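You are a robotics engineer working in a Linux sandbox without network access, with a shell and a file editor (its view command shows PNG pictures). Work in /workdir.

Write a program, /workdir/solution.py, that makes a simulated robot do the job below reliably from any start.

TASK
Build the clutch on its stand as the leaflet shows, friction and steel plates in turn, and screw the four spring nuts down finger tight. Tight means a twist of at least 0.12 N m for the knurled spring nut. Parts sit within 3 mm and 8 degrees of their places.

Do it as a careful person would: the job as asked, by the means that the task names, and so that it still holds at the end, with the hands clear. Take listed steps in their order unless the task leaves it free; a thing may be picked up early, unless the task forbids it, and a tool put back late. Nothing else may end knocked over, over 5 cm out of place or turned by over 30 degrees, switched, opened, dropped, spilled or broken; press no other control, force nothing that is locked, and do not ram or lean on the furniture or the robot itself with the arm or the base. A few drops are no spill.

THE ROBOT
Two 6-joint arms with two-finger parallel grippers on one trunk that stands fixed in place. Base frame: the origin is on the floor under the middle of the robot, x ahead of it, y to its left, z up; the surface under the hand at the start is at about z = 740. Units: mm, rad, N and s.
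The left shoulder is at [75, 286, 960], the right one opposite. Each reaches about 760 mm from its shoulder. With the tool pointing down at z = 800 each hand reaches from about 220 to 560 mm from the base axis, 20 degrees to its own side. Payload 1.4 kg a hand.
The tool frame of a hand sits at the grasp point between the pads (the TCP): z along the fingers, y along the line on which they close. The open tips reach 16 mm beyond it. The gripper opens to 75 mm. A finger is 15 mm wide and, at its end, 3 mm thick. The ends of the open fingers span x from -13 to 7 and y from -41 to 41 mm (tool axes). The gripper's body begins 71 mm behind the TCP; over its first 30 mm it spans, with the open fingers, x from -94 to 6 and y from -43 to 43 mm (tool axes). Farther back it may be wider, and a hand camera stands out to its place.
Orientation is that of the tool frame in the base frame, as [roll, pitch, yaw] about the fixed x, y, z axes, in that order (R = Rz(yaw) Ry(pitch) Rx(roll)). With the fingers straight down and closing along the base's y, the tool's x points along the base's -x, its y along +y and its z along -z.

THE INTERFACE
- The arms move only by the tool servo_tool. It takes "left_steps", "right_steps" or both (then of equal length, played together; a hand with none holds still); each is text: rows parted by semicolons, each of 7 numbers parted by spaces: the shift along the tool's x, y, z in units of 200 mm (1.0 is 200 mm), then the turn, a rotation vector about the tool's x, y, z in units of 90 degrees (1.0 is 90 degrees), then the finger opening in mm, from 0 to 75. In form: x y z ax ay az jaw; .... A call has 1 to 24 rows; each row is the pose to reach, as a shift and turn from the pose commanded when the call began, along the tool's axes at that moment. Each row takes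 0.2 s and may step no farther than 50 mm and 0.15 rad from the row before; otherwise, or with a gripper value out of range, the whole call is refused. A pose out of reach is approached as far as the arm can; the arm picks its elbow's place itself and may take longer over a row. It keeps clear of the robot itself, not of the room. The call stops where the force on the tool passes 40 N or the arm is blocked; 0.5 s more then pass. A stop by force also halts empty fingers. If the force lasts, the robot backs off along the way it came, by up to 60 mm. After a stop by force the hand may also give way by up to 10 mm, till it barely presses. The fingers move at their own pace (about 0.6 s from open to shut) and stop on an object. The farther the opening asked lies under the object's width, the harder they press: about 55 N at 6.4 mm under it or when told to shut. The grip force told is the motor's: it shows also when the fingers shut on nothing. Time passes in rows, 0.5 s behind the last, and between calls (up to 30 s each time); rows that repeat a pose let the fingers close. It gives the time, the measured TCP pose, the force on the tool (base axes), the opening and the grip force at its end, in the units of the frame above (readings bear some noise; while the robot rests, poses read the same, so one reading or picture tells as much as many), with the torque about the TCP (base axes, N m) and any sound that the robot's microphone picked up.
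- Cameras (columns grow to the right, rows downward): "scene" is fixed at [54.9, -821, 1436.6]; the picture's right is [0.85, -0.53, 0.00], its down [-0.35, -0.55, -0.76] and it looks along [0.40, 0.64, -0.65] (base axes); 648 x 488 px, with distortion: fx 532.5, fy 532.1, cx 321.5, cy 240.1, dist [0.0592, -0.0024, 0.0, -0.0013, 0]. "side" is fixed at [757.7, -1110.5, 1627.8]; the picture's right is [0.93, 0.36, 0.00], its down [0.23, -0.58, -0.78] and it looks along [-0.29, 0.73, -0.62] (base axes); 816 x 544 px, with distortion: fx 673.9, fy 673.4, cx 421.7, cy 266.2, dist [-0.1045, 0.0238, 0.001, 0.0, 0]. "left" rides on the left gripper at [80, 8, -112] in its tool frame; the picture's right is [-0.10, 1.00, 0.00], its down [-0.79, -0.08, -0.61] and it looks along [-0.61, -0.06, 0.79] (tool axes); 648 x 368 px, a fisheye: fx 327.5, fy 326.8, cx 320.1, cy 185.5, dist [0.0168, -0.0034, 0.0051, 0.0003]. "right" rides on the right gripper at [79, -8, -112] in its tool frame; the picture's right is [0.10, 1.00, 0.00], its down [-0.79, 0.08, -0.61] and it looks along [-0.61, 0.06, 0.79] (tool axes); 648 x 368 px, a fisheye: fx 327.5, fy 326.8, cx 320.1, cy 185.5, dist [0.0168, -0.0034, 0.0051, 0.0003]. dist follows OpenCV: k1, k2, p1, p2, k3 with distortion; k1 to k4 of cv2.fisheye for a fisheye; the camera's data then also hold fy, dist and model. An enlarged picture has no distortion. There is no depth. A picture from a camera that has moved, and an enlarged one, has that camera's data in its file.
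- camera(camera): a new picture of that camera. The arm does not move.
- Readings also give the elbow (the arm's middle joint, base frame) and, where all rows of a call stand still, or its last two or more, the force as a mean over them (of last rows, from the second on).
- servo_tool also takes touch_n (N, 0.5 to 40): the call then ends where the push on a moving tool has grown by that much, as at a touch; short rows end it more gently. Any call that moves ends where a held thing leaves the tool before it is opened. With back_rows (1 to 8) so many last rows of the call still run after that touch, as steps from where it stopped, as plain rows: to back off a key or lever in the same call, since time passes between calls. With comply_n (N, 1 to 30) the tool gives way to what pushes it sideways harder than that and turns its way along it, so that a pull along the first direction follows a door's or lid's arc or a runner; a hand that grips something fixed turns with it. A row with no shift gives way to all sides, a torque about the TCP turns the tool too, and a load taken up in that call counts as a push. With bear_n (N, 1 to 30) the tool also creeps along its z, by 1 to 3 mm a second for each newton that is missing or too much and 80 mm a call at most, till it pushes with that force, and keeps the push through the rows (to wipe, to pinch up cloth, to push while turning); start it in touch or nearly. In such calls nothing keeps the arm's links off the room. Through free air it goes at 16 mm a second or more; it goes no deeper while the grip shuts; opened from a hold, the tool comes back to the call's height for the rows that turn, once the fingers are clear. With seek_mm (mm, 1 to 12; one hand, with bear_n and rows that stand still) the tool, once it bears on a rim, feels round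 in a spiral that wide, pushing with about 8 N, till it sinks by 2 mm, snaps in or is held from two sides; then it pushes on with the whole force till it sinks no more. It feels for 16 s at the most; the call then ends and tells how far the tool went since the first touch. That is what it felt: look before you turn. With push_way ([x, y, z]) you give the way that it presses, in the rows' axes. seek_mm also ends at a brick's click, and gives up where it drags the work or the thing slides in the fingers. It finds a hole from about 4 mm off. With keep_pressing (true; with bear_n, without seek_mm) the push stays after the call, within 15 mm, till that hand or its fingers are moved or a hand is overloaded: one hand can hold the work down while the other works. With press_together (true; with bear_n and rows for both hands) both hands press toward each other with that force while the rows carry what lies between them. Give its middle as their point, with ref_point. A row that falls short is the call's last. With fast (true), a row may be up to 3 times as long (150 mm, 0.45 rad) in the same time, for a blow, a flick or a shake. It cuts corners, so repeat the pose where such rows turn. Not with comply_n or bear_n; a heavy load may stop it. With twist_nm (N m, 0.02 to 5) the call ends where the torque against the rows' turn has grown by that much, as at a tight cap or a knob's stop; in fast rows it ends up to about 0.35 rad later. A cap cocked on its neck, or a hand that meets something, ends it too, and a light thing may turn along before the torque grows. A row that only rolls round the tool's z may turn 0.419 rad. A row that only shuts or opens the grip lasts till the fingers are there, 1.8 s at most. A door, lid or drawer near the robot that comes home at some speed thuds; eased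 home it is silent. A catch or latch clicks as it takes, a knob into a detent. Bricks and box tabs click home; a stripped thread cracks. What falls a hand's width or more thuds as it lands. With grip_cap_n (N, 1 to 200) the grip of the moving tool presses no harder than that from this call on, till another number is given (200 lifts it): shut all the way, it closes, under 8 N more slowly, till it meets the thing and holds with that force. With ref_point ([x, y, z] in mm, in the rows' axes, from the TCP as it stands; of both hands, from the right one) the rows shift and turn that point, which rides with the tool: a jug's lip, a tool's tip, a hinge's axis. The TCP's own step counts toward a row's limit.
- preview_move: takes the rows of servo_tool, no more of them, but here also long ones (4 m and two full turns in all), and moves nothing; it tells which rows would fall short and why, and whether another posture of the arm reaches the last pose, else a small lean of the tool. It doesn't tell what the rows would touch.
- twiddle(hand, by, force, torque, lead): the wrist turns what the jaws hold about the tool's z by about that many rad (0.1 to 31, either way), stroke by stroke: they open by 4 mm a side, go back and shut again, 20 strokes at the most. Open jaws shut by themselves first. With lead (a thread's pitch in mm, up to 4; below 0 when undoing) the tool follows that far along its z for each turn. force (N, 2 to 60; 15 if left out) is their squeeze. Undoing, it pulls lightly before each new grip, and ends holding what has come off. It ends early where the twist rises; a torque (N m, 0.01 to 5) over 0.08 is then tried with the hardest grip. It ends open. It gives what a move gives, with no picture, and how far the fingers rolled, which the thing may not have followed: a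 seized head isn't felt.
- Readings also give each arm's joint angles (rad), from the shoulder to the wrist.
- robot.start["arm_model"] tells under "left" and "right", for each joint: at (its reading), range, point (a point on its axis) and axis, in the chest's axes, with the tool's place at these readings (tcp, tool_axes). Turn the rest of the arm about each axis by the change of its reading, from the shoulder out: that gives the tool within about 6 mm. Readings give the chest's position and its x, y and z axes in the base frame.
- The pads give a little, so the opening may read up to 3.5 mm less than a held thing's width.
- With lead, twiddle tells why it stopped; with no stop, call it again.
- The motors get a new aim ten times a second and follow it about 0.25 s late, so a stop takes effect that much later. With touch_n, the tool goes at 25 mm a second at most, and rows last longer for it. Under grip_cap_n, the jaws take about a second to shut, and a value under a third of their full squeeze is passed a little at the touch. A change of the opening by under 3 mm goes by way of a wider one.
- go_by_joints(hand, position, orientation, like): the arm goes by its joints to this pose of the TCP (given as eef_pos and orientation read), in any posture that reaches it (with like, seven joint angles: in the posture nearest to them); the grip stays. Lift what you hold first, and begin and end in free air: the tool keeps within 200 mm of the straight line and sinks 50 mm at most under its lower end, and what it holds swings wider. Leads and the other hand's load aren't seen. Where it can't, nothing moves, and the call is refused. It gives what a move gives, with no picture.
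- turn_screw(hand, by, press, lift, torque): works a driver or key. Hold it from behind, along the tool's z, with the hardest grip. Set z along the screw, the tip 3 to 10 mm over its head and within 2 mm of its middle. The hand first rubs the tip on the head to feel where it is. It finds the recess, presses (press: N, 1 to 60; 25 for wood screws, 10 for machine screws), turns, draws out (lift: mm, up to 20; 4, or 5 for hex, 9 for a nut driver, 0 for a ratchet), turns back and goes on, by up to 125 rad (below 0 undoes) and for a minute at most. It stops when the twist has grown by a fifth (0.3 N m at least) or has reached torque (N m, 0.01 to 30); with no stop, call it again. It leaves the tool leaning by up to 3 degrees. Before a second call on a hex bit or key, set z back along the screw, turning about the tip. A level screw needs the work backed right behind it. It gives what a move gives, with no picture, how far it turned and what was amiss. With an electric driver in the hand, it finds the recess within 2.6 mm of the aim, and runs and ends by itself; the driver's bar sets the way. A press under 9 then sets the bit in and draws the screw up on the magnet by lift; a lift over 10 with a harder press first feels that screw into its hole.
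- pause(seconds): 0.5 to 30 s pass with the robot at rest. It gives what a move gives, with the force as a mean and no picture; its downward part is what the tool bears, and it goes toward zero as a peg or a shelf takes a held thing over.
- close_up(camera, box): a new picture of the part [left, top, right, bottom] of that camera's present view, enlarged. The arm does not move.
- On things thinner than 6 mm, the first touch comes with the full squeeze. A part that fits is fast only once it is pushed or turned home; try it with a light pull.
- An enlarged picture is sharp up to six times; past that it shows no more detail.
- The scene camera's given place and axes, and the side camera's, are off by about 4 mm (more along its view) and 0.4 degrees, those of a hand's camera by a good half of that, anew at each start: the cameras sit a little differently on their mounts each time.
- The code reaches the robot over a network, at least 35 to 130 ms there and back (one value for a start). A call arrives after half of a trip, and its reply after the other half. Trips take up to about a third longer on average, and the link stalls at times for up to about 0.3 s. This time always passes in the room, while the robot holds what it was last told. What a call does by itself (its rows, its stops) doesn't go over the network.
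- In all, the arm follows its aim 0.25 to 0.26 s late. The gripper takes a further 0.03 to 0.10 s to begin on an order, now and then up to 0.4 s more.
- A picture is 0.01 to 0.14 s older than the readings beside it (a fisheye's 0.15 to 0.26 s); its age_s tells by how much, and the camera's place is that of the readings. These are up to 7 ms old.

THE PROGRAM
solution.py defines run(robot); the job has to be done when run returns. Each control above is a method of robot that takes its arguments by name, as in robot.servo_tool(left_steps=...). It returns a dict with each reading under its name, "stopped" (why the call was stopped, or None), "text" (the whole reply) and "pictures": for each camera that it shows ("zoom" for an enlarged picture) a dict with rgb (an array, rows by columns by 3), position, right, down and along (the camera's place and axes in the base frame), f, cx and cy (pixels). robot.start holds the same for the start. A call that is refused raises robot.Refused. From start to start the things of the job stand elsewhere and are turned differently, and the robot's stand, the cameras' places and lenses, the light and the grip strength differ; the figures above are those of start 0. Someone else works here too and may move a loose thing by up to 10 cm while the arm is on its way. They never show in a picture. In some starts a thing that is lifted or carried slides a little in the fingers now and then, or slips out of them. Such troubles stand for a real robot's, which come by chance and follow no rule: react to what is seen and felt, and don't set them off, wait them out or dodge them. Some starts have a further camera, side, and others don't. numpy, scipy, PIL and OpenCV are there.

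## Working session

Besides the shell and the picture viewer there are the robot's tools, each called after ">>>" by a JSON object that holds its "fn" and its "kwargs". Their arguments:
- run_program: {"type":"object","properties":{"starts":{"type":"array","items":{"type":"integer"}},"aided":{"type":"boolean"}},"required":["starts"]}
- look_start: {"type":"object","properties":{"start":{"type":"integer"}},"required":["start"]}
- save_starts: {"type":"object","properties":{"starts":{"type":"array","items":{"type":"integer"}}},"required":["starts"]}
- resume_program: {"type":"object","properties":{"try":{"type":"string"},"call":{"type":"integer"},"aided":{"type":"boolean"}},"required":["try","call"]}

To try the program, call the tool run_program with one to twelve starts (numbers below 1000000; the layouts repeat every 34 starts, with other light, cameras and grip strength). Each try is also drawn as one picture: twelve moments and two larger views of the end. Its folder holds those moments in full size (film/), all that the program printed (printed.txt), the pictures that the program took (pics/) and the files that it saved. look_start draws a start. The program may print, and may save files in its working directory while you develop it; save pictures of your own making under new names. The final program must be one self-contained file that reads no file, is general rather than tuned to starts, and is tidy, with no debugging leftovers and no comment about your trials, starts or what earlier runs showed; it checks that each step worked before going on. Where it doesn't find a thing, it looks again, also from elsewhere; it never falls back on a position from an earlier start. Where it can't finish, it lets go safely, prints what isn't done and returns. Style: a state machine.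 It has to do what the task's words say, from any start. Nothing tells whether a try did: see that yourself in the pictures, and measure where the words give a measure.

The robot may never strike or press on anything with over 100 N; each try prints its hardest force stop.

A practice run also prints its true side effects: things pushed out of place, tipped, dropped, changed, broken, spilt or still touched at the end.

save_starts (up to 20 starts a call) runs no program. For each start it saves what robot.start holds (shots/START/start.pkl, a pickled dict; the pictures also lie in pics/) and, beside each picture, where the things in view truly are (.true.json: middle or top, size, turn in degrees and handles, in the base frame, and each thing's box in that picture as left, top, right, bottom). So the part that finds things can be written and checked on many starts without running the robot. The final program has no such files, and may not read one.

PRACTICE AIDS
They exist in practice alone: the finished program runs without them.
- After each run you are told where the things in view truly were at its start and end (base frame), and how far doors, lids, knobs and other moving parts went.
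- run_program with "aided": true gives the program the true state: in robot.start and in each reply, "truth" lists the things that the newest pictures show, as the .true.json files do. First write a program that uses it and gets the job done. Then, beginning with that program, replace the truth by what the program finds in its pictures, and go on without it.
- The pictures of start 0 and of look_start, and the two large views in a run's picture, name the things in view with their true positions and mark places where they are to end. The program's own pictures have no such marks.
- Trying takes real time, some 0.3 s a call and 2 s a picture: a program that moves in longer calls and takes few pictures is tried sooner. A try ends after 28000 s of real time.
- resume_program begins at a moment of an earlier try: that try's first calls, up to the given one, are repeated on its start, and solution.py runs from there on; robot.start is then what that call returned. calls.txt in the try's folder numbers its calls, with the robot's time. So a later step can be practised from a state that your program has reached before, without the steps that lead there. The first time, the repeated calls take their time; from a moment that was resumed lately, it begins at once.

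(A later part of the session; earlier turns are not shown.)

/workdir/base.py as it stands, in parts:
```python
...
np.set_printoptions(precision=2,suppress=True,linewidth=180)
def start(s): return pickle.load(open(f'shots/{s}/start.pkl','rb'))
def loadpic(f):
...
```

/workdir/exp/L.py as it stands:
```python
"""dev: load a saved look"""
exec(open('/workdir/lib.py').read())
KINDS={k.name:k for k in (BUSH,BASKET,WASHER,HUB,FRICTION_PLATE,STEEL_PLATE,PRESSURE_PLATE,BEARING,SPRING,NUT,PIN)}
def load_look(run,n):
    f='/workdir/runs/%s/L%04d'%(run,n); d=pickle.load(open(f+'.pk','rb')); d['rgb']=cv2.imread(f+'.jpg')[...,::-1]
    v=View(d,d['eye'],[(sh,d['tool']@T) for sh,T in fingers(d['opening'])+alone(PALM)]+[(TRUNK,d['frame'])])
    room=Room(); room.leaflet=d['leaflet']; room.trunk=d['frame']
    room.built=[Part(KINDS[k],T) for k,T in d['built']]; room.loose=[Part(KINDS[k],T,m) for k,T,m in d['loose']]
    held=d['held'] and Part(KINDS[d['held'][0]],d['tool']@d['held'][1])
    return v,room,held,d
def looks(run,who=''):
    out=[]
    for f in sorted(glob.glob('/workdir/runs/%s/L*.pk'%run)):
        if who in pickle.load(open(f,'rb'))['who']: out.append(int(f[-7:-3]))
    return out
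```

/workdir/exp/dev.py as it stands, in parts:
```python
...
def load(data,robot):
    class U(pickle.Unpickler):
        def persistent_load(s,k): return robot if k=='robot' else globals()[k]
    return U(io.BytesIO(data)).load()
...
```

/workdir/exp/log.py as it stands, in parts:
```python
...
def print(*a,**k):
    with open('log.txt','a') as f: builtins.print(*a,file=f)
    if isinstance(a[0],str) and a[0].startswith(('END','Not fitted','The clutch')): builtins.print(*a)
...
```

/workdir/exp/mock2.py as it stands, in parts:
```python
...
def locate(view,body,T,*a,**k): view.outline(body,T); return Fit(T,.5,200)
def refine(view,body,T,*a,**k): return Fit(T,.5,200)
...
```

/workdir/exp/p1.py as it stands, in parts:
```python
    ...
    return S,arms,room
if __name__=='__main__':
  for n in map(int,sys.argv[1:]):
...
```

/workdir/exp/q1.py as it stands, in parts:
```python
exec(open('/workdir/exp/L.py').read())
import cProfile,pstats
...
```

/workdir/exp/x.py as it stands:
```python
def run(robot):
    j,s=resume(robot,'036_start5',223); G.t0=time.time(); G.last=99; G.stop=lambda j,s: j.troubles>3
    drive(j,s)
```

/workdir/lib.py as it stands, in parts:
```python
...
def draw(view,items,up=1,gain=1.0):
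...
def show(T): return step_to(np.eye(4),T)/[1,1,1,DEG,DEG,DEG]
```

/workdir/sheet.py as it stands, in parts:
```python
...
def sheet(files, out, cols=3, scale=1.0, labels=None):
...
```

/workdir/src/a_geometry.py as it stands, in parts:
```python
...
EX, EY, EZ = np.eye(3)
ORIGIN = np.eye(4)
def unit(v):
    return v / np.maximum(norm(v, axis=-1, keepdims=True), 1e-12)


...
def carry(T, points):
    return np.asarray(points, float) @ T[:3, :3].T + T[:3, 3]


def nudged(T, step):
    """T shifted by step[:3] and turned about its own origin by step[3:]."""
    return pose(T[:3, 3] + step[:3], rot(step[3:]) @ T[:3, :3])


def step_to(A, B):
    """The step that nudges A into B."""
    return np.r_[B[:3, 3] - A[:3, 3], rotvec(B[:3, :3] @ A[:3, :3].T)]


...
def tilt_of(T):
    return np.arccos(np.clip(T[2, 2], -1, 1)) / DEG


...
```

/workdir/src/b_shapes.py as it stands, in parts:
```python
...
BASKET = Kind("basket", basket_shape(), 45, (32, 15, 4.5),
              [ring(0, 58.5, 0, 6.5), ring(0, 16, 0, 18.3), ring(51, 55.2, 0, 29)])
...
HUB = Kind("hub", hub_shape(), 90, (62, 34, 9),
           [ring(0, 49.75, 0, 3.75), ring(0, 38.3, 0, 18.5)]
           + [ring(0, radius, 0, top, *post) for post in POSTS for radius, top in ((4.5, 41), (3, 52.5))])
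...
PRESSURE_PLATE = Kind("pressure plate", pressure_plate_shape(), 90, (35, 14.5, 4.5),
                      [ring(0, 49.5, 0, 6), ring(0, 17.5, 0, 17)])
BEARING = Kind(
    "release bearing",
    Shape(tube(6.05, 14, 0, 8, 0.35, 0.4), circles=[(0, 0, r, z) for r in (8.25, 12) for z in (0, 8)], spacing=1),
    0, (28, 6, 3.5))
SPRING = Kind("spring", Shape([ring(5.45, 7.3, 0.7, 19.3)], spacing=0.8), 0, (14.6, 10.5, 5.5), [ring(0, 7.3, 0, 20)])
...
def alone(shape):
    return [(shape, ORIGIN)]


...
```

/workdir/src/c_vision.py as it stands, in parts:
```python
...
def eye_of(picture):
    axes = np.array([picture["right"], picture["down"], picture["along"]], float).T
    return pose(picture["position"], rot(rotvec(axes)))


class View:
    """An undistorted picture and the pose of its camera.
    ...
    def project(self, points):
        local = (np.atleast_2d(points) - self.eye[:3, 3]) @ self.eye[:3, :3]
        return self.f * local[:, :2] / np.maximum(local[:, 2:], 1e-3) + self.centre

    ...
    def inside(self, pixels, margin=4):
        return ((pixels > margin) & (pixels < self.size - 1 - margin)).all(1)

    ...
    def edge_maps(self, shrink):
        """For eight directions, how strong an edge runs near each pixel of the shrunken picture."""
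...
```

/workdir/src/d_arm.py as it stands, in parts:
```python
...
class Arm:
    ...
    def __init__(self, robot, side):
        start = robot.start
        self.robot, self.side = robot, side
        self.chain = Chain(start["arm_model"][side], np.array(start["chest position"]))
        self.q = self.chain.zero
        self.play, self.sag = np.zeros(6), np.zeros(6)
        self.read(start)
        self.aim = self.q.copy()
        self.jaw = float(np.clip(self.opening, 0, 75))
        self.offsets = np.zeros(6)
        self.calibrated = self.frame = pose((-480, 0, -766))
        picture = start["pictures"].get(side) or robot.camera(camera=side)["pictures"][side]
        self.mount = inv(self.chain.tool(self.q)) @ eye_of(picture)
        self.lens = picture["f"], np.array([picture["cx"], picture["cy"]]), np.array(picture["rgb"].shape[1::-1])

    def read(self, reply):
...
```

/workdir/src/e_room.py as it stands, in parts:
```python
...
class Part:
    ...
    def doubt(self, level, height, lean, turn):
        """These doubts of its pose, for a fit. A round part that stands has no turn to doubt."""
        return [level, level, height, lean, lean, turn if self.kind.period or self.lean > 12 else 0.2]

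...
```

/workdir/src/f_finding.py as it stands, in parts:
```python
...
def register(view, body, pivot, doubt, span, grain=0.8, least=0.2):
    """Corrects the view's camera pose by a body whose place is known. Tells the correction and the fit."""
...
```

View /workdir/v/a.png

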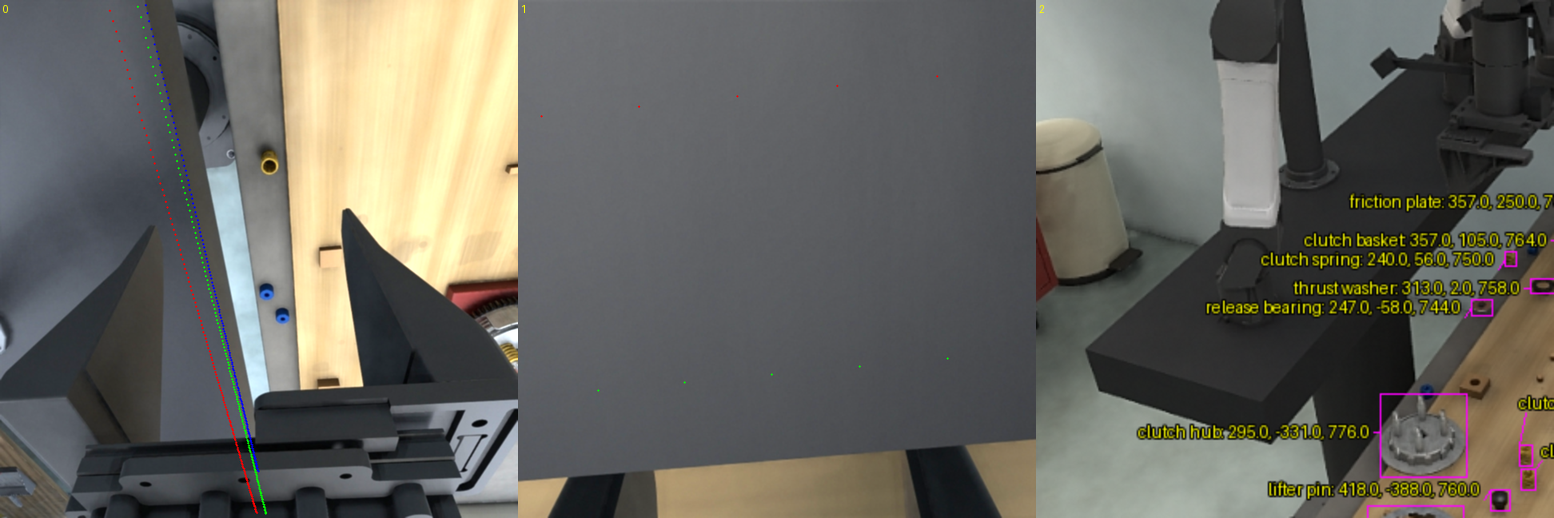

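```bash
cd /workdir; python3 - <<'E'
exec(open('exp/L.py').read())
xs=np.arange(140,200,1.); zs=np.arange(760,890,2.)
for run in ['036_start0','036_start1','036_start2','036_start5','036_start7','036_start13','036_start20','036_start29']:
    S=np.zeros((len(xs),len(zs))); N=S+1e-6; k=0
    for n in looks(run)[:40]:
        v,room,held,d=load_look(run,n)
        if not any(w in d['who'] for w in('glance','look<')): continue
        v.hand=v.hand[:3]
        g=v.edge_maps(1.0); ys=np.arange(-420,421,8.)
        P=carry(d['frame'],np.stack(np.meshgrid(xs,zs,ys,indexing='ij'),-1)[...,[0,2,1]].reshape(-1,3))
        px=v.project(P); ok=v.inside(px)&(((P-v.eye[:3,3])@v.eye[:3,2])>20)
        if ok.sum()<1000: continue
        al=unit(v.project(P+d['frame'][:3,1])-px); di=np.round(np.arctan2(-al[:,0],al[:,1])*8/np.pi).astype(int)%8
        val=np.zeros(len(P)); u=px[ok].round().astype(int); val[ok]=g[di[ok],u[:,1],u[:,0]]
        S+=cv2.GaussianBlur(val.reshape(len(xs),len(zs),-1).sum(2),(0,0),1); N+=ok.reshape(len(xs),len(zs),-1).sum(2); k+=1
    M=S/(N+50); out=[]
    for _ in range(4):
        i,j=np.unravel_index(M.argmax(),M.shape); out.append((xs[i],zs[j],round(M[i,j],2))); M[max(i-5,0):i+6,max(j-8,0):j+9]=0
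    print(run,k,[tuple(map(float,o)) for o in out])
ims=[]
for s in (0,5,7,13,20,29):
    f=glob.glob(f'shots/{s}/pics/*scene.png')[0]; ims.append(f)
sheet(ims,'v/a.png',3,0.75)
E
```

```text
036_start0 4 [(199.0, 776.0, 0.01), (198.0, 800.0, 0.01), (197.0, 818.0, 0.01), (197.0, 836.0, 0.01)]
036_start1 1 [(184.0, 888.0, 0.08), (177.0, 882.0, 0.07), (169.0, 876.0, 0.07), (141.0, 796.0, 0.07)]
036_start2 3 [(199.0, 852.0, 0.01), (199.0, 788.0, 0.01), (199.0, 828.0, 0.01), (199.0, 760.0, 0.01)]
036_start5 4 [(173.0, 888.0, 0.22), (182.0, 868.0, 0.17), (174.0, 856.0, 0.17), (185.0, 760.0, 0.15)]
036_start7 0 [(140.0, 760.0, 0.0), (140.0, 760.0, 0.0), (140.0, 760.0, 0.0), (140.0, 760.0, 0.0)]
036_start13 4 [(196.0, 858.0, 0.05), (199.0, 884.0, 0.05), (193.0, 884.0, 0.04), (199.0, 840.0, 0.03)]
036_start20 0 [(140.0, 760.0, 0.0), (140.0, 760.0, 0.0), (140.0, 760.0, 0.0), (140.0, 760.0, 0.0)]
036_start29 0 [(140.0, 760.0, 0.0), (140.0, 760.0, 0.0), (140.0, 760.0, 0.0), (140.0, 760.0, 0.0)]
```

View /workdir/v/a.png

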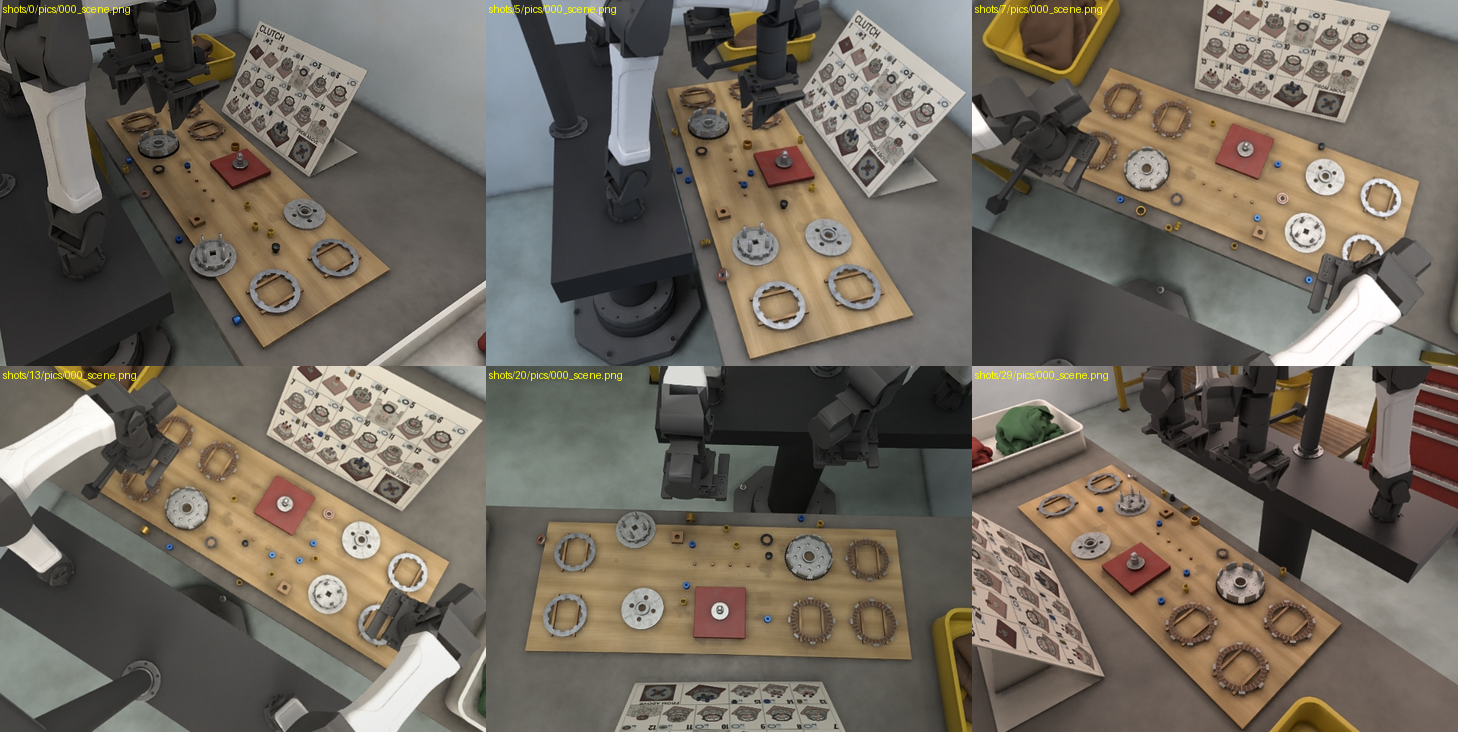

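```bash
cd /workdir; python3 - <<'E'
exec(open('exp/L.py').read())
xs=np.arange(140,200,1.); zs=np.arange(760,890,1.); ys=np.arange(-400,401,16.)
tot=0; T2=0
for s in range(34):
    st=pickle.load(open(f'shots/{s}/start.pkl','rb'))
    for cam in ('scene','side'):
        p=st['pictures'].get(cam)
        if not p: continue
        v=View(p,eye_of(p),[]); K=np.array([[p['f'],0,p['cx']],[0,p.get('fy',p['f']),p['cy']],[0,0,1]])
        def proj(P):
            L=carry(inv(v.eye),P); ok=(L[:,2]>100)&(norm(L[:,:2],axis=1)<0.85*L[:,2])
            if p.get('model','').startswith('fish'): px=cv2.fisheye.projectPoints(L[None],np.zeros(3),np.zeros(3),K,np.array(p['dist'],float))[0][0]
            else: px=cv2.projectPoints(L,np.zeros(3),np.zeros(3),K,np.array(p.get('dist',[0]*5),float))[0][:,0]
            return px,ok
        g=v.edge_maps(1.0)
        def score(P,d):
            px,ok=proj(P); ok&=v.inside(px); al=unit(proj(P+d)[0]-px); di=np.round(np.arctan2(-al[:,0],al[:,1])*8/np.pi).astype(int)%8
            val=np.zeros(len(P)); u=px[ok].round().astype(int); val[ok]=g[di[ok],u[:,1],u[:,0]]; return val
        P=np.stack(np.meshgrid(xs[::2],zs[::2],ys,indexing='ij'),-1)[...,[0,2,1]].reshape(-1,3)
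        tot=tot+score(P,EY).reshape(30,65,-1).mean(2)
        P=np.stack(np.meshgrid(np.arange(400,460,2.),zs[::2],np.arange(-140,141,10.),indexing='ij'),-1)[...,[2,0,1]].reshape(-1,3)
        T2=T2+(score(P,EX)+score(P*(1,-1,1),EX)).reshape(30,65,-1).mean(2)
for M,a in ((tot,xs[::2]),(T2,np.arange(400,460,2.))):
    M=cv2.GaussianBlur(M,(0,0),1); out=[]
    for _ in range(3):
        i,j=np.unravel_index(M.argmax(),M.shape); out.append((float(a[i]),float(zs[::2][j]),round(float(M[i,j]),2))); M[max(i-6,0):i+7,max(j-8,0):j+9]=0
    print(out)
E
```

```text
[(164.0, 798.0, 12.42), (162.0, 858.0, 11.16), (154.0, 780.0, 9.36)]
[(432.0, 860.0, 14.65), (436.0, 802.0, 9.47), (440.0, 820.0, 8.08)]
```

```bash
cd /workdir; grep "mate hub\|mate press" runs/037_start5/log.txt | cut -c1-130; python3 - <<'E'
exec(open('exp/L.py').read())
run='037_start5'; ims=[]
for n in (485,556):
    v,room,held,d=load_look(run,n)
    v.blockers.append((held.kind.shape,held.T))
    C,f=register(v,room.assembly,25*EZ,(5,5,4,1,1,.1),10,least=.13)
    print(n,f.match,[(p.kind.name,show(p.T)[[0,1,2,5]]) for p in room.built if p.kind in(BASKET,HUB,PRESSURE_PLATE,BEARING)])
    im=draw(v,[(room.assembly,ORIGIN)],up=2,gain=1.2); ims.append(im[100:1000,200:1100])
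cv2.imwrite('v/a.png',np.hstack(ims)[...,::-1])
E
```

```text
   mate hub [array([ 0. ,  0.1, -0.1])] [array([-0.1, -0. , 90. ])] TRUE [ 0.  -1.  19.8] y0 t0
   mate hub [array([-0.6,  0.4,  1.3])] [array([-0.6,  0.3, 91.3])] TRUE [ 0.   0.  19.8] y1 t0
   mate hub [array([-0. , -0.1,  0.3])] [array([-0.6,  0.2, 91.6])] TRUE [ 0.   0.  19.8] y2 t0
   mate pressure plate [array([0. , 0.1, 0.2])] [array([-1.4,  0.7, 91.6])] TRUE [ 0.   0.  34.5] y-178 t0
   mate hub [array([-0.2, -0.1, -0.1])] [array([-0.9,  0.1, 91.5])] TRUE [ 0.   0.  19.8] y2 t0
   mate hub [array([-1.1,  1.5, -0.7])] [array([-2. ,  1.6, 90.8])] TRUE [ 0.   0.  19.8] y1 t0
   mate hub [array([ 0.2, -0.5,  0.2])] [array([-1.7,  1.1, 91. ])] TRUE [ 0.   0.  19.8] y1 t0
485 0.28895507081913985 [('basket', array([-0.11, -0.23, 10.  , -0.47])), ('hub', array([-0.87,  0.09, 19.3 , 91.52])), ('pressure plate', array([-1.68,  0.56, 35.  , 91.54])), ('release bearing', array([-1.44,  0.66, 47.2 , 31.62]))]
556 0.37367344674412784 [('basket', array([-1.16,  0.75, 10.  ,  0.25])), ('hub', array([-1.95,  1.56, 19.3 , 90.82])), ('pressure plate', array([-2.75,  2.04, 35.  , 90.83])), ('release bearing', array([-1.44,  0.66, 47.2 , 31.62]))]
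```

View /workdir/v/a.png

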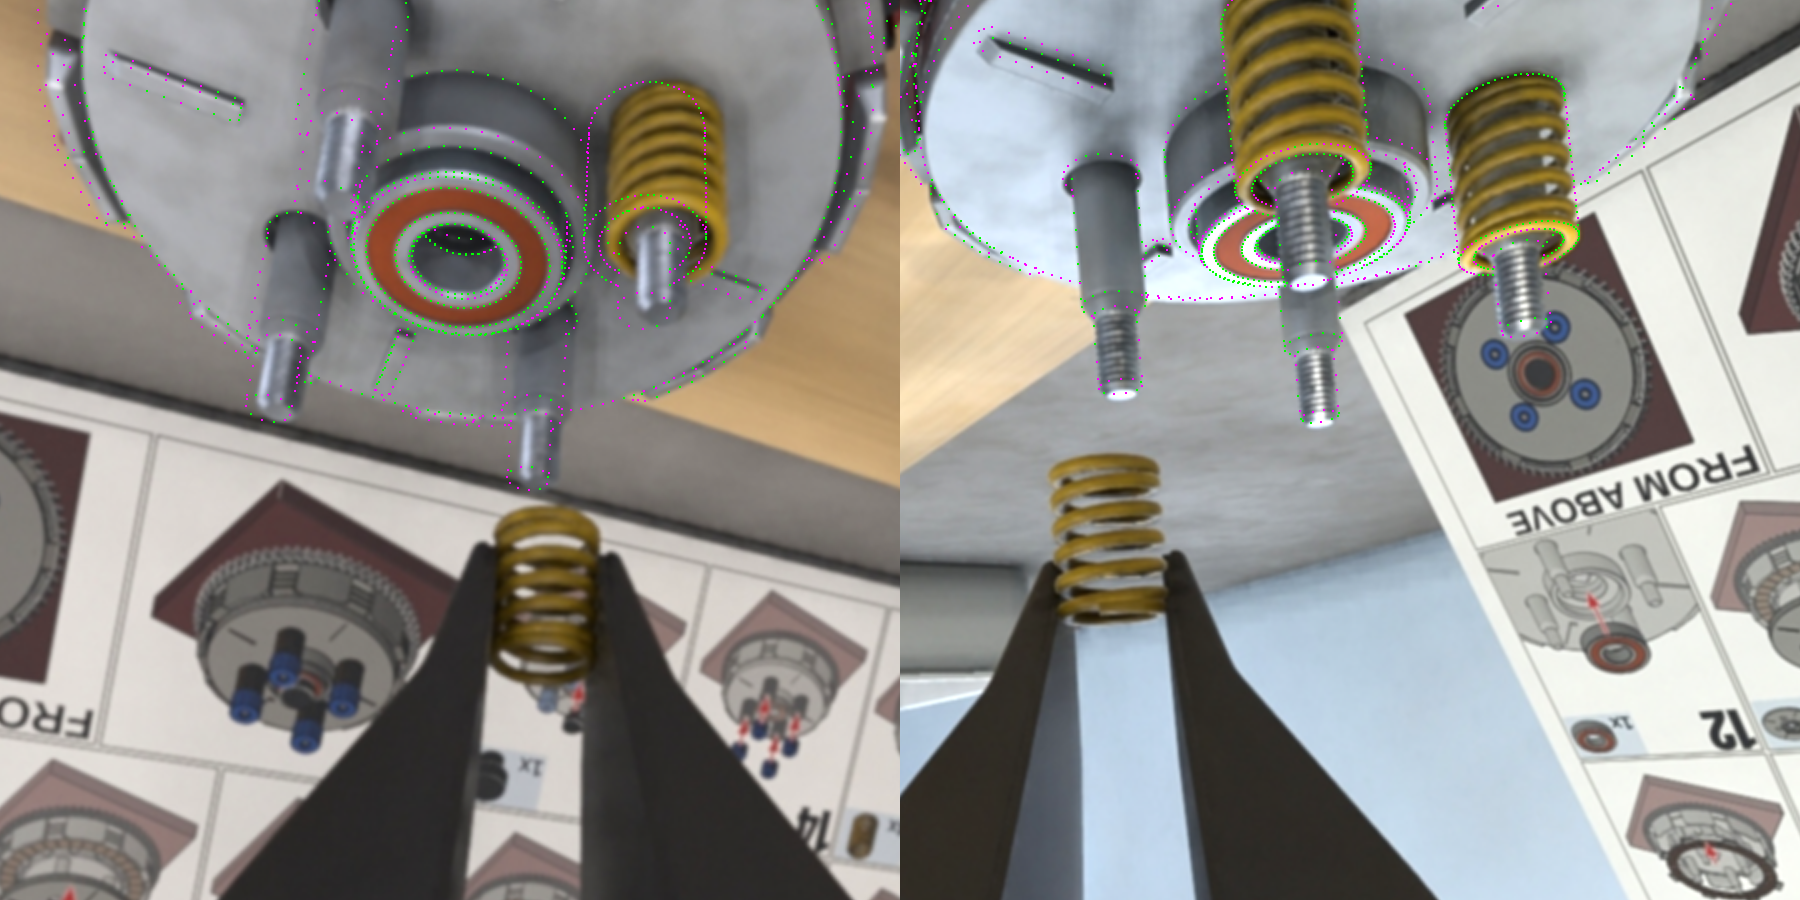

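```bash
cd /workdir; cat > exp/s1.py <<'E'
exec(open('exp/L.py').read())
class Coil(Shape):
    def __init__(self, radius, wire, turns, heights,hand=1):
        t = np.linspace(0, turns[-1], 240)
        self.wire = wire
        self.core = np.c_[radius * np.cos(2 * np.pi * t), hand*radius * np.sin(2 * np.pi * t), np.interp(t, turns, heights)]
        self.along = unit(np.gradient(self.core, axis=0))
    def edges(self, eye):
        side = self.wire * unit(np.cross(self.along, eye - self.core))
        points = np.vstack([self.core + side, self.core - side])
        way = unit(eye - points)
        ahead = way @ self.core.T - (way * points).sum(1, keepdims=True)
        miss = ((self.core[None] - points[:, None]) ** 2).sum(2) - ahead ** 2
        seen = ~((ahead > 1.5 * self.wire) & (miss < 1.1*self.wire ** 2)).any(1)
        return points[seen], np.vstack([self.along] * 2)[seen]
def mk(R=6.25,w=1.05,N=6.5,e=1.0,pe=2.0,H=20,hand=1): return Coil(R,w,[0,e,N-e,N],[w,w+pe,H-w-pe,H-w],hand)
run='037_start5'; data=[]
for n in (419,580,438,441,481,484,552,555):
    v,room,held,d=load_look(run,n)
    p=held or min([p for p in room.loose if p.kind is SPRING],key=lambda p:norm(p.middle-d['args'][0]))
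    data.append([v,p.T,p.doubt(5,3,1.5,3)])
if __name__=='__main__':
  for hand in (1,-1):
    for N in (5.5,6,6.5,7):
        sh=mk(N=N,hand=hand); t=time.time()
        print(hand,N,np.array([locate(v,alone(sh),T,db,8,range(0,360,45),0.5).match for v,T,db in data]),round(time.time()-t))
E
python3 exp/s1.py
```

```text
1 5.5 [0.27 0.29 0.27 0.28 0.25 0.29 0.38 0.37] 2
1 6 [0.26 0.32 0.27 0.25 0.3  0.31 0.25 0.26] 2
1 6.5 [0.25 0.22 0.21 0.21 0.25 0.24 0.22 0.23] 2
1 7 [0.26 0.24 0.27 0.25 0.24 0.21 0.25 0.24] 2
-1 5.5 [0.22 0.2  0.27 0.27 0.27 0.25 0.19 0.22] 2
-1 6 [0.2  0.2  0.22 0.26 0.21 0.21 0.2  0.21] 2
-1 6.5 [0.21 0.2  0.22 0.21 0.22 0.18 0.17 0.2 ] 2
-1 7 [0.24 0.18 0.26 0.24 0.22 0.23 0.2  0.22] 2
```

```bash
cd /workdir; cat > exp/s2.py <<'E'
__name__='x'
exec(open('exp/s1.py').read())
def tot(p,keep=False,full=False):
    sh=mk(**p); ms=[]
    for x in data:
        v,T,db=x
        f=locate(v,alone(sh),T,db,5,range(0,360,30),0.5) if full else refine(v,alone(sh),T,T,[3,3,3,3,3,3],(4,3,2))
        ms.append(f.match)
        if keep: x[1]=f.T
    return np.array(ms)
orig=[x[1] for x in data]
res=[]
for N in (5.5,5.75,6,6.25):
  for e,pe in ((0.5,0.5),(0.5,1),(1,2),(1,2.6),(0.75,1.5),(0.3,0.1)):
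    p=dict(N=N,e=e,pe=pe); m=tot(p,False,True); res.append((m.mean(),p)); 
res.sort(key=lambda r:-r[0]); print(res[:5])
p=dict(R=6.25,w=1.05,H=20,**res[0][1]); tot(p,True,True); b=tot(p,True).mean()
for st in (.2,.1,.05):
    for k in p:
        for sg in (1,-1):
            for _ in range(4):
                q=dict(p); q[k]+=sg*st*(0.5 if k in 'wNeR' else 1); s=tot(q).mean()
                if s>b: p=q; b=tot(p,True).mean()
                else: break
    print(b,p,tot(p,True,True)); b=tot(p,True).mean()
sh=mk(**p)
sheet([draw(v,[(alone(sh),T)],up=2,gain=1.3)[250:1050,250:1050] for v,T,_ in data],'v/a.png',4,0.5)
for x,T in zip(data,orig): print(step_to(T,x[1])[:3],x[1][:3,3])
E
timeout 500 python3 exp/s2.py
```

```text
[(np.float64(0.3324157718923242), {'N': 5.5, 'e': 0.3, 'pe': 0.1}), (np.float64(0.32511853027227766), {'N': 5.5, 'e': 0.5, 'pe': 0.5}), (np.float64(0.3140714547150051), {'N': 5.5, 'e': 0.75, 'pe': 1.5}), (np.float64(0.3090136353500237), {'N': 5.75, 'e': 1, 'pe': 2}), (np.float64(0.3068256363846591), {'N': 5.5, 'e': 0.5, 'pe': 1})]
0.38594729226631225 {'R': 6.35, 'w': 0.9500000000000001, 'H': 19.8, 'N': 5.5, 'e': 0.3, 'pe': 0.1} [0.26 0.4  0.4  0.34 0.44 0.44 0.49 0.44]
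0.4086849761996632 {'R': 6.449999999999999, 'w': 0.9500000000000001, 'H': 19.900000000000002, 'N': 5.5, 'e': 0.3, 'pe': 0.1} [0.26 0.41 0.42 0.31 0.45 0.45 0.5  0.44]
0.4116020811106336 {'R': 6.449999999999999, 'w': 0.925, 'H': 19.900000000000002, 'N': 5.5, 'e': 0.3, 'pe': 0.15000000000000002} [0.28 0.42 0.48 0.29 0.44 0.44 0.49 0.45]
[ 0.92  3.2  -0.61] [ 83.5   89.31 -17.44]
[2.26 0.62 3.05] [-253.78 -177.09  -17.1 ]
[-0.12 -0.65  1.19] [ 41.44 -90.5   31.51]
[12.34  4.67 -9.49] [-8.54 21.91 76.48]
[-0.46 -0.45  0.55] [79.96 85.41 29.68]
[-1.36 -0.7  -0.43] [14.11 18.55 86.07]
[3.3  4.53 0.7 ] [-239.03  220.16   20.39]
[-1.69  2.36 -0.37] [-25.37 -14.55  86.45]
```

View /workdir/v/a.png

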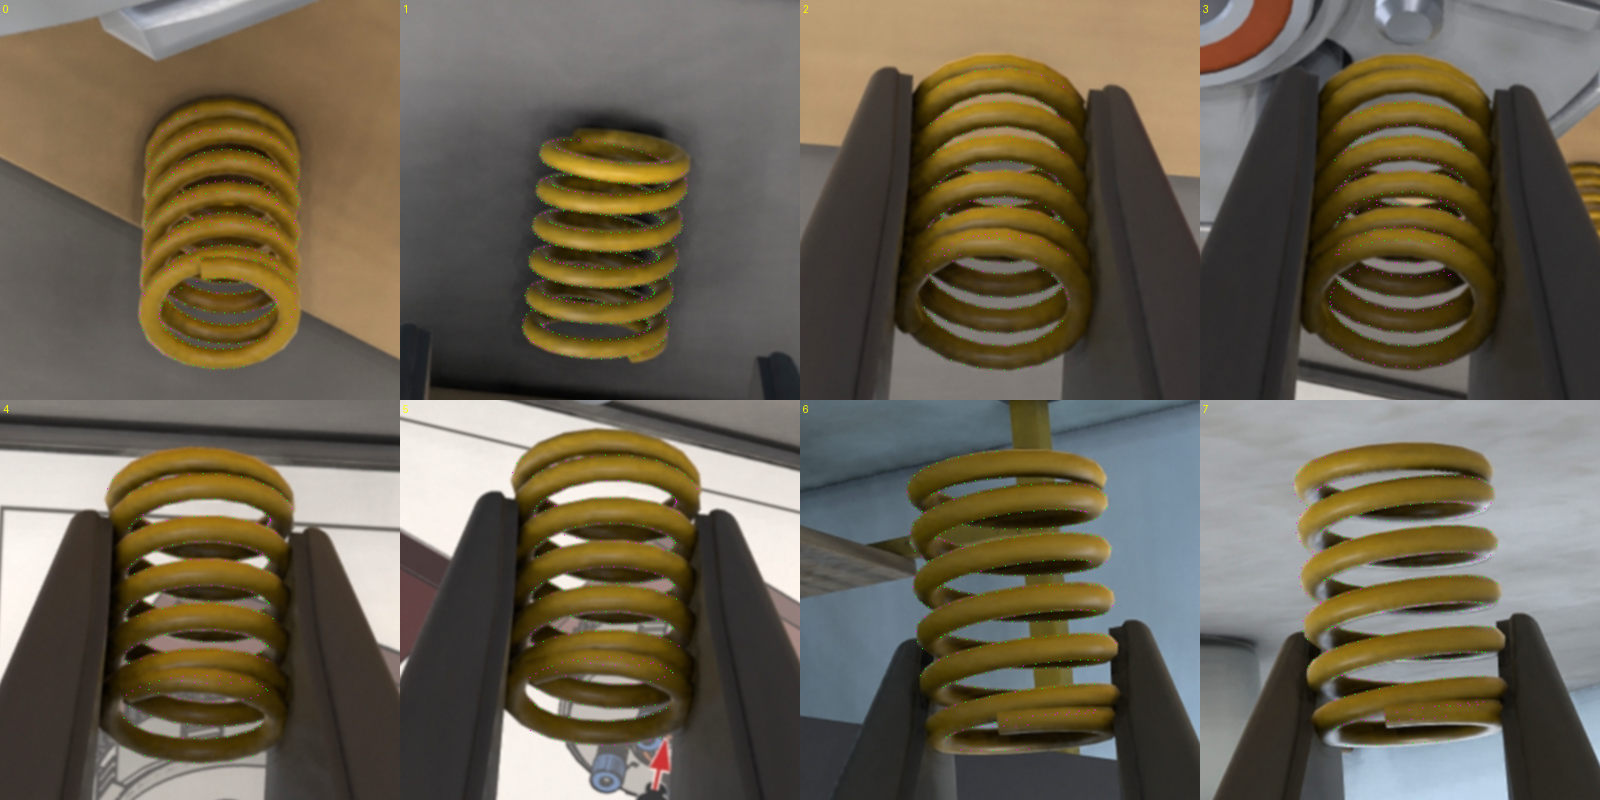

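```bash
cd /workdir; python3 - <<'E'
import glob,re
import numpy as np
for f in sorted(glob.glob('runs/03[3-7]*/log.txt')):
    st=''
    for l in open(f):
        if l.startswith('['):
            if 'PICK' in l: st=' '.join(l.split()[5:6]+l.split()[-13:-6]); st=re.sub(r'\[.*?(yaw|$)',' yaw',l.split('PICK')[1],1)[:50].strip()
        m=re.match(r'\s+L(\d+) hold \[(.*?)\](.*)',l)
        if m:
            v=np.array(m.group(2).split(),float)
            if (abs(v[:3]).max()>2.5 or abs(v[3:5]).max()>3) and 'spring' not in st: print(f.split('/')[1],m.group(1),v,st[:45],m.group(3)[:70].rstrip())
E
```

```text
036_start0 274 [-0.   0.  -3.4  0.1 -0.1 -0. ] right hub yaw 23 tilt 15 w62 TRUE [-205.  -22  tilt 0.8 open 61.1 sq 50 TRUE [ 2.   1.  37.8] y180 t1
036_start13 149 [-0.   0.  -2.7  0.2 -0.1  1.5] left basket yaw -30 tilt 30 w32 TRUE [-143.    tilt 1.5 open 31.2 sq 48 TRUE [75.  89.  49.5] y-103 t2
036_start2 97 [-0.7  4.  -1.2  0.3  1.9  2.9] right lifter_pin yaw 13 tilt 38 w18 stage TRU  tilt 73.5 open 17.2 sq 59 TRUE [142.  -17.   13.8] y95 t74
036_start20 283 [ 0.1  0.  -4.8  0.1 -0.2 -0. ] right hub yaw -7 tilt 30 w62 TRUE [-208.  -21  tilt 0.3 open 60.9 sq 47 TRUE [-84.   79.   56.8] y90 t0
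036_start20 359 [-6.6 -7.  -8.  -1.4  6.9 -0. ] right steel_plate yaw -90 tilt 30 w13 TRUE [-  tilt 6.9 open 8.4 sq 38 TRUE [-2.  0. 41.] y17 t9
036_start20 536 [ 1.4  1.4 -4.2 -0.8 -0.8 -0.9] right steel_plate yaw -1 tilt 30 w10 TRUE [ 0  tilt 1.2 open 8.2 sq 53 TRUE [ 0.  2. 39.] y-1 t2
036_start20 539 [-1.7 -1.5  2.6 -1.1  0.8  1.5] right steel_plate yaw -1 tilt 30 w10 TRUE [ 0  tilt 1.7 open 8.2 sq 53 TRUE [-3. -2. 41.] y0 t2
036_start29 104 [-0.   0.1 -4.9 -0.3 -0.4  1.7] left basket yaw -30 tilt 45 w32 TRUE [-143.    tilt 1.0 open 31.1 sq 50 TRUE [ 1.   0.  26.5] y-88 t1
036_start29 170 [-0.3  0.6 -6.6  0.3  0.1  0.2] left hub yaw -45 tilt 50 w62 TRUE [-143.  -21  tilt 0.6 open 61.0 sq 48 TRUE [80.  84.  57.8] y-89 t1
036_start29 179 [ 0.   0.1 -3.9  0.6  0.3 -0.2] left hub yaw -45 tilt 50 w62 TRUE [-143.  -21  tilt 0.4 open 61.0 sq 49 TRUE [ 3.   1.  38.8] y-90 t1<stdin>:7: DeprecationWarning: 'count' is passed as positional argument
```

```bash
cd /workdir; cat > exp/s2.py <<'E'
__name__='x'
exec(open('exp/s1.py').read())
orig=[x[1] for x in data]
orig[3]=nudged(orig[3],np.r_[-3.5,-1,0,0,0,0]); orig[5]=nudged(orig[5],np.r_[3,1,0,0,0,0])
def tot(p,keep=False,full=False):
    sh=mk(**p); ms=[]
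    for x,T0 in zip(data,orig):
        v,T,db=x
        f=locate(v,alone(sh),T0,db,7,range(0,360,30),0.5,8) if full else refine(v,alone(sh),T,T,[3,3,3,3,3,3],(4,3,2))
        ms.append(f.match)
        if keep: x[1]=f.T
    return np.array(ms)
res=[]
for N,e,pe in ((5.5,.3,.1),(5.5,.4,0),(5.6,.35,0),(5.6,.45,0),(5.75,.5,0),(5.4,.25,0),(5.5,.5,.4),(5.7,.4,0),(5.3,.2,0)):
    p=dict(N=N,e=e,pe=pe,R=6.4,w=.95,H=19.9); m=tot(p,False,True); res.append((m.mean(),p)); print(N,e,pe,m,m.mean().round(3))
res.sort(key=lambda r:-r[0])
p=dict(res[0][1]); tot(p,True,True); b=tot(p,True).mean()
for st in (.1,.1,.05):
    for k in p:
        for sg in (1,-1):
            for _ in range(4):
                q=dict(p); q[k]+=sg*st*(0.5 if k in 'wNeR' else 1); s=tot(q).mean()
                if s>b: p=q; b=tot(p,True).mean()
                else: break
    print(b,p,tot(p,True,True)); b=tot(p,True).mean()
for x,T in zip(data,orig): print(step_to(T,x[1])[:3],x[1][:3,3],round(tilt_of(x[1]),1))
E
timeout 550 python3 exp/s2.py
```

```text
5.5 0.3 0.1 [0.26 0.41 0.4  0.43 0.43 0.44 0.5  0.44] 0.413
5.5 0.4 0 [0.26 0.33 0.27 0.3  0.4  0.4  0.41 0.46] 0.353
5.6 0.35 0 [0.32 0.39 0.43 0.44 0.42 0.44 0.46 0.43] 0.417
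5.6 0.45 0 [0.28 0.33 0.27 0.29 0.37 0.4  0.44 0.48] 0.359
5.75 0.5 0 [0.3  0.35 0.27 0.33 0.42 0.4  0.44 0.46] 0.371
5.4 0.25 0 [0.27 0.39 0.41 0.43 0.43 0.44 0.49 0.44] 0.412
5.5 0.5 0.4 [0.28 0.33 0.28 0.29 0.37 0.41 0.4  0.46] 0.353
5.7 0.4 0 [0.27 0.4  0.43 0.45 0.39 0.43 0.48 0.44] 0.41
5.3 0.2 0 [0.26 0.39 0.4  0.42 0.41 0.43 0.48 0.47] 0.408
0.43240076582457426 {'N': 5.6, 'e': 0.3, 'pe': -0.1, 'R': 6.5, 'w': 0.8999999999999999, 'H': 19.9} [0.28 0.42 0.48 0.48 0.42 0.43 0.45 0.49]
0.4405844558440943 {'N': 5.6, 'e': 0.3, 'pe': -0.1, 'R': 6.5, 'w': 0.8999999999999999, 'H': 19.9} [0.28 0.42 0.48 0.48 0.42 0.43 0.45 0.49]
0.4429801760636289 {'N': 5.625, 'e': 0.3, 'pe': -0.1, 'R': 6.475, 'w': 0.8999999999999999, 'H': 19.9} [0.24 0.41 0.48 0.39 0.44 0.39 0.45 0.49]
[ 1.78  3.81 -1.48] [ 84.35  89.93 -18.32] 1.9
[2.7  0.69 1.99] [-253.35 -177.02  -18.15] 90.4
[ 0.39 -0.6   0.48] [ 41.95 -90.45  30.8 ] 3.8
[2.02 0.44 5.45] [-22.36  16.69  91.42] 2.8
[ 0.07 -0.32  0.18] [80.49 85.55 29.31] 0.2
[-3.66 -1.37 -0.7 ] [14.82 18.87 85.8 ] 1.0
[3.23 4.27 0.8 ] [-239.1   219.89   20.5 ] 0.7
[-1.32  1.97 -0.55] [-24.99 -14.94  86.27] 0.9
```

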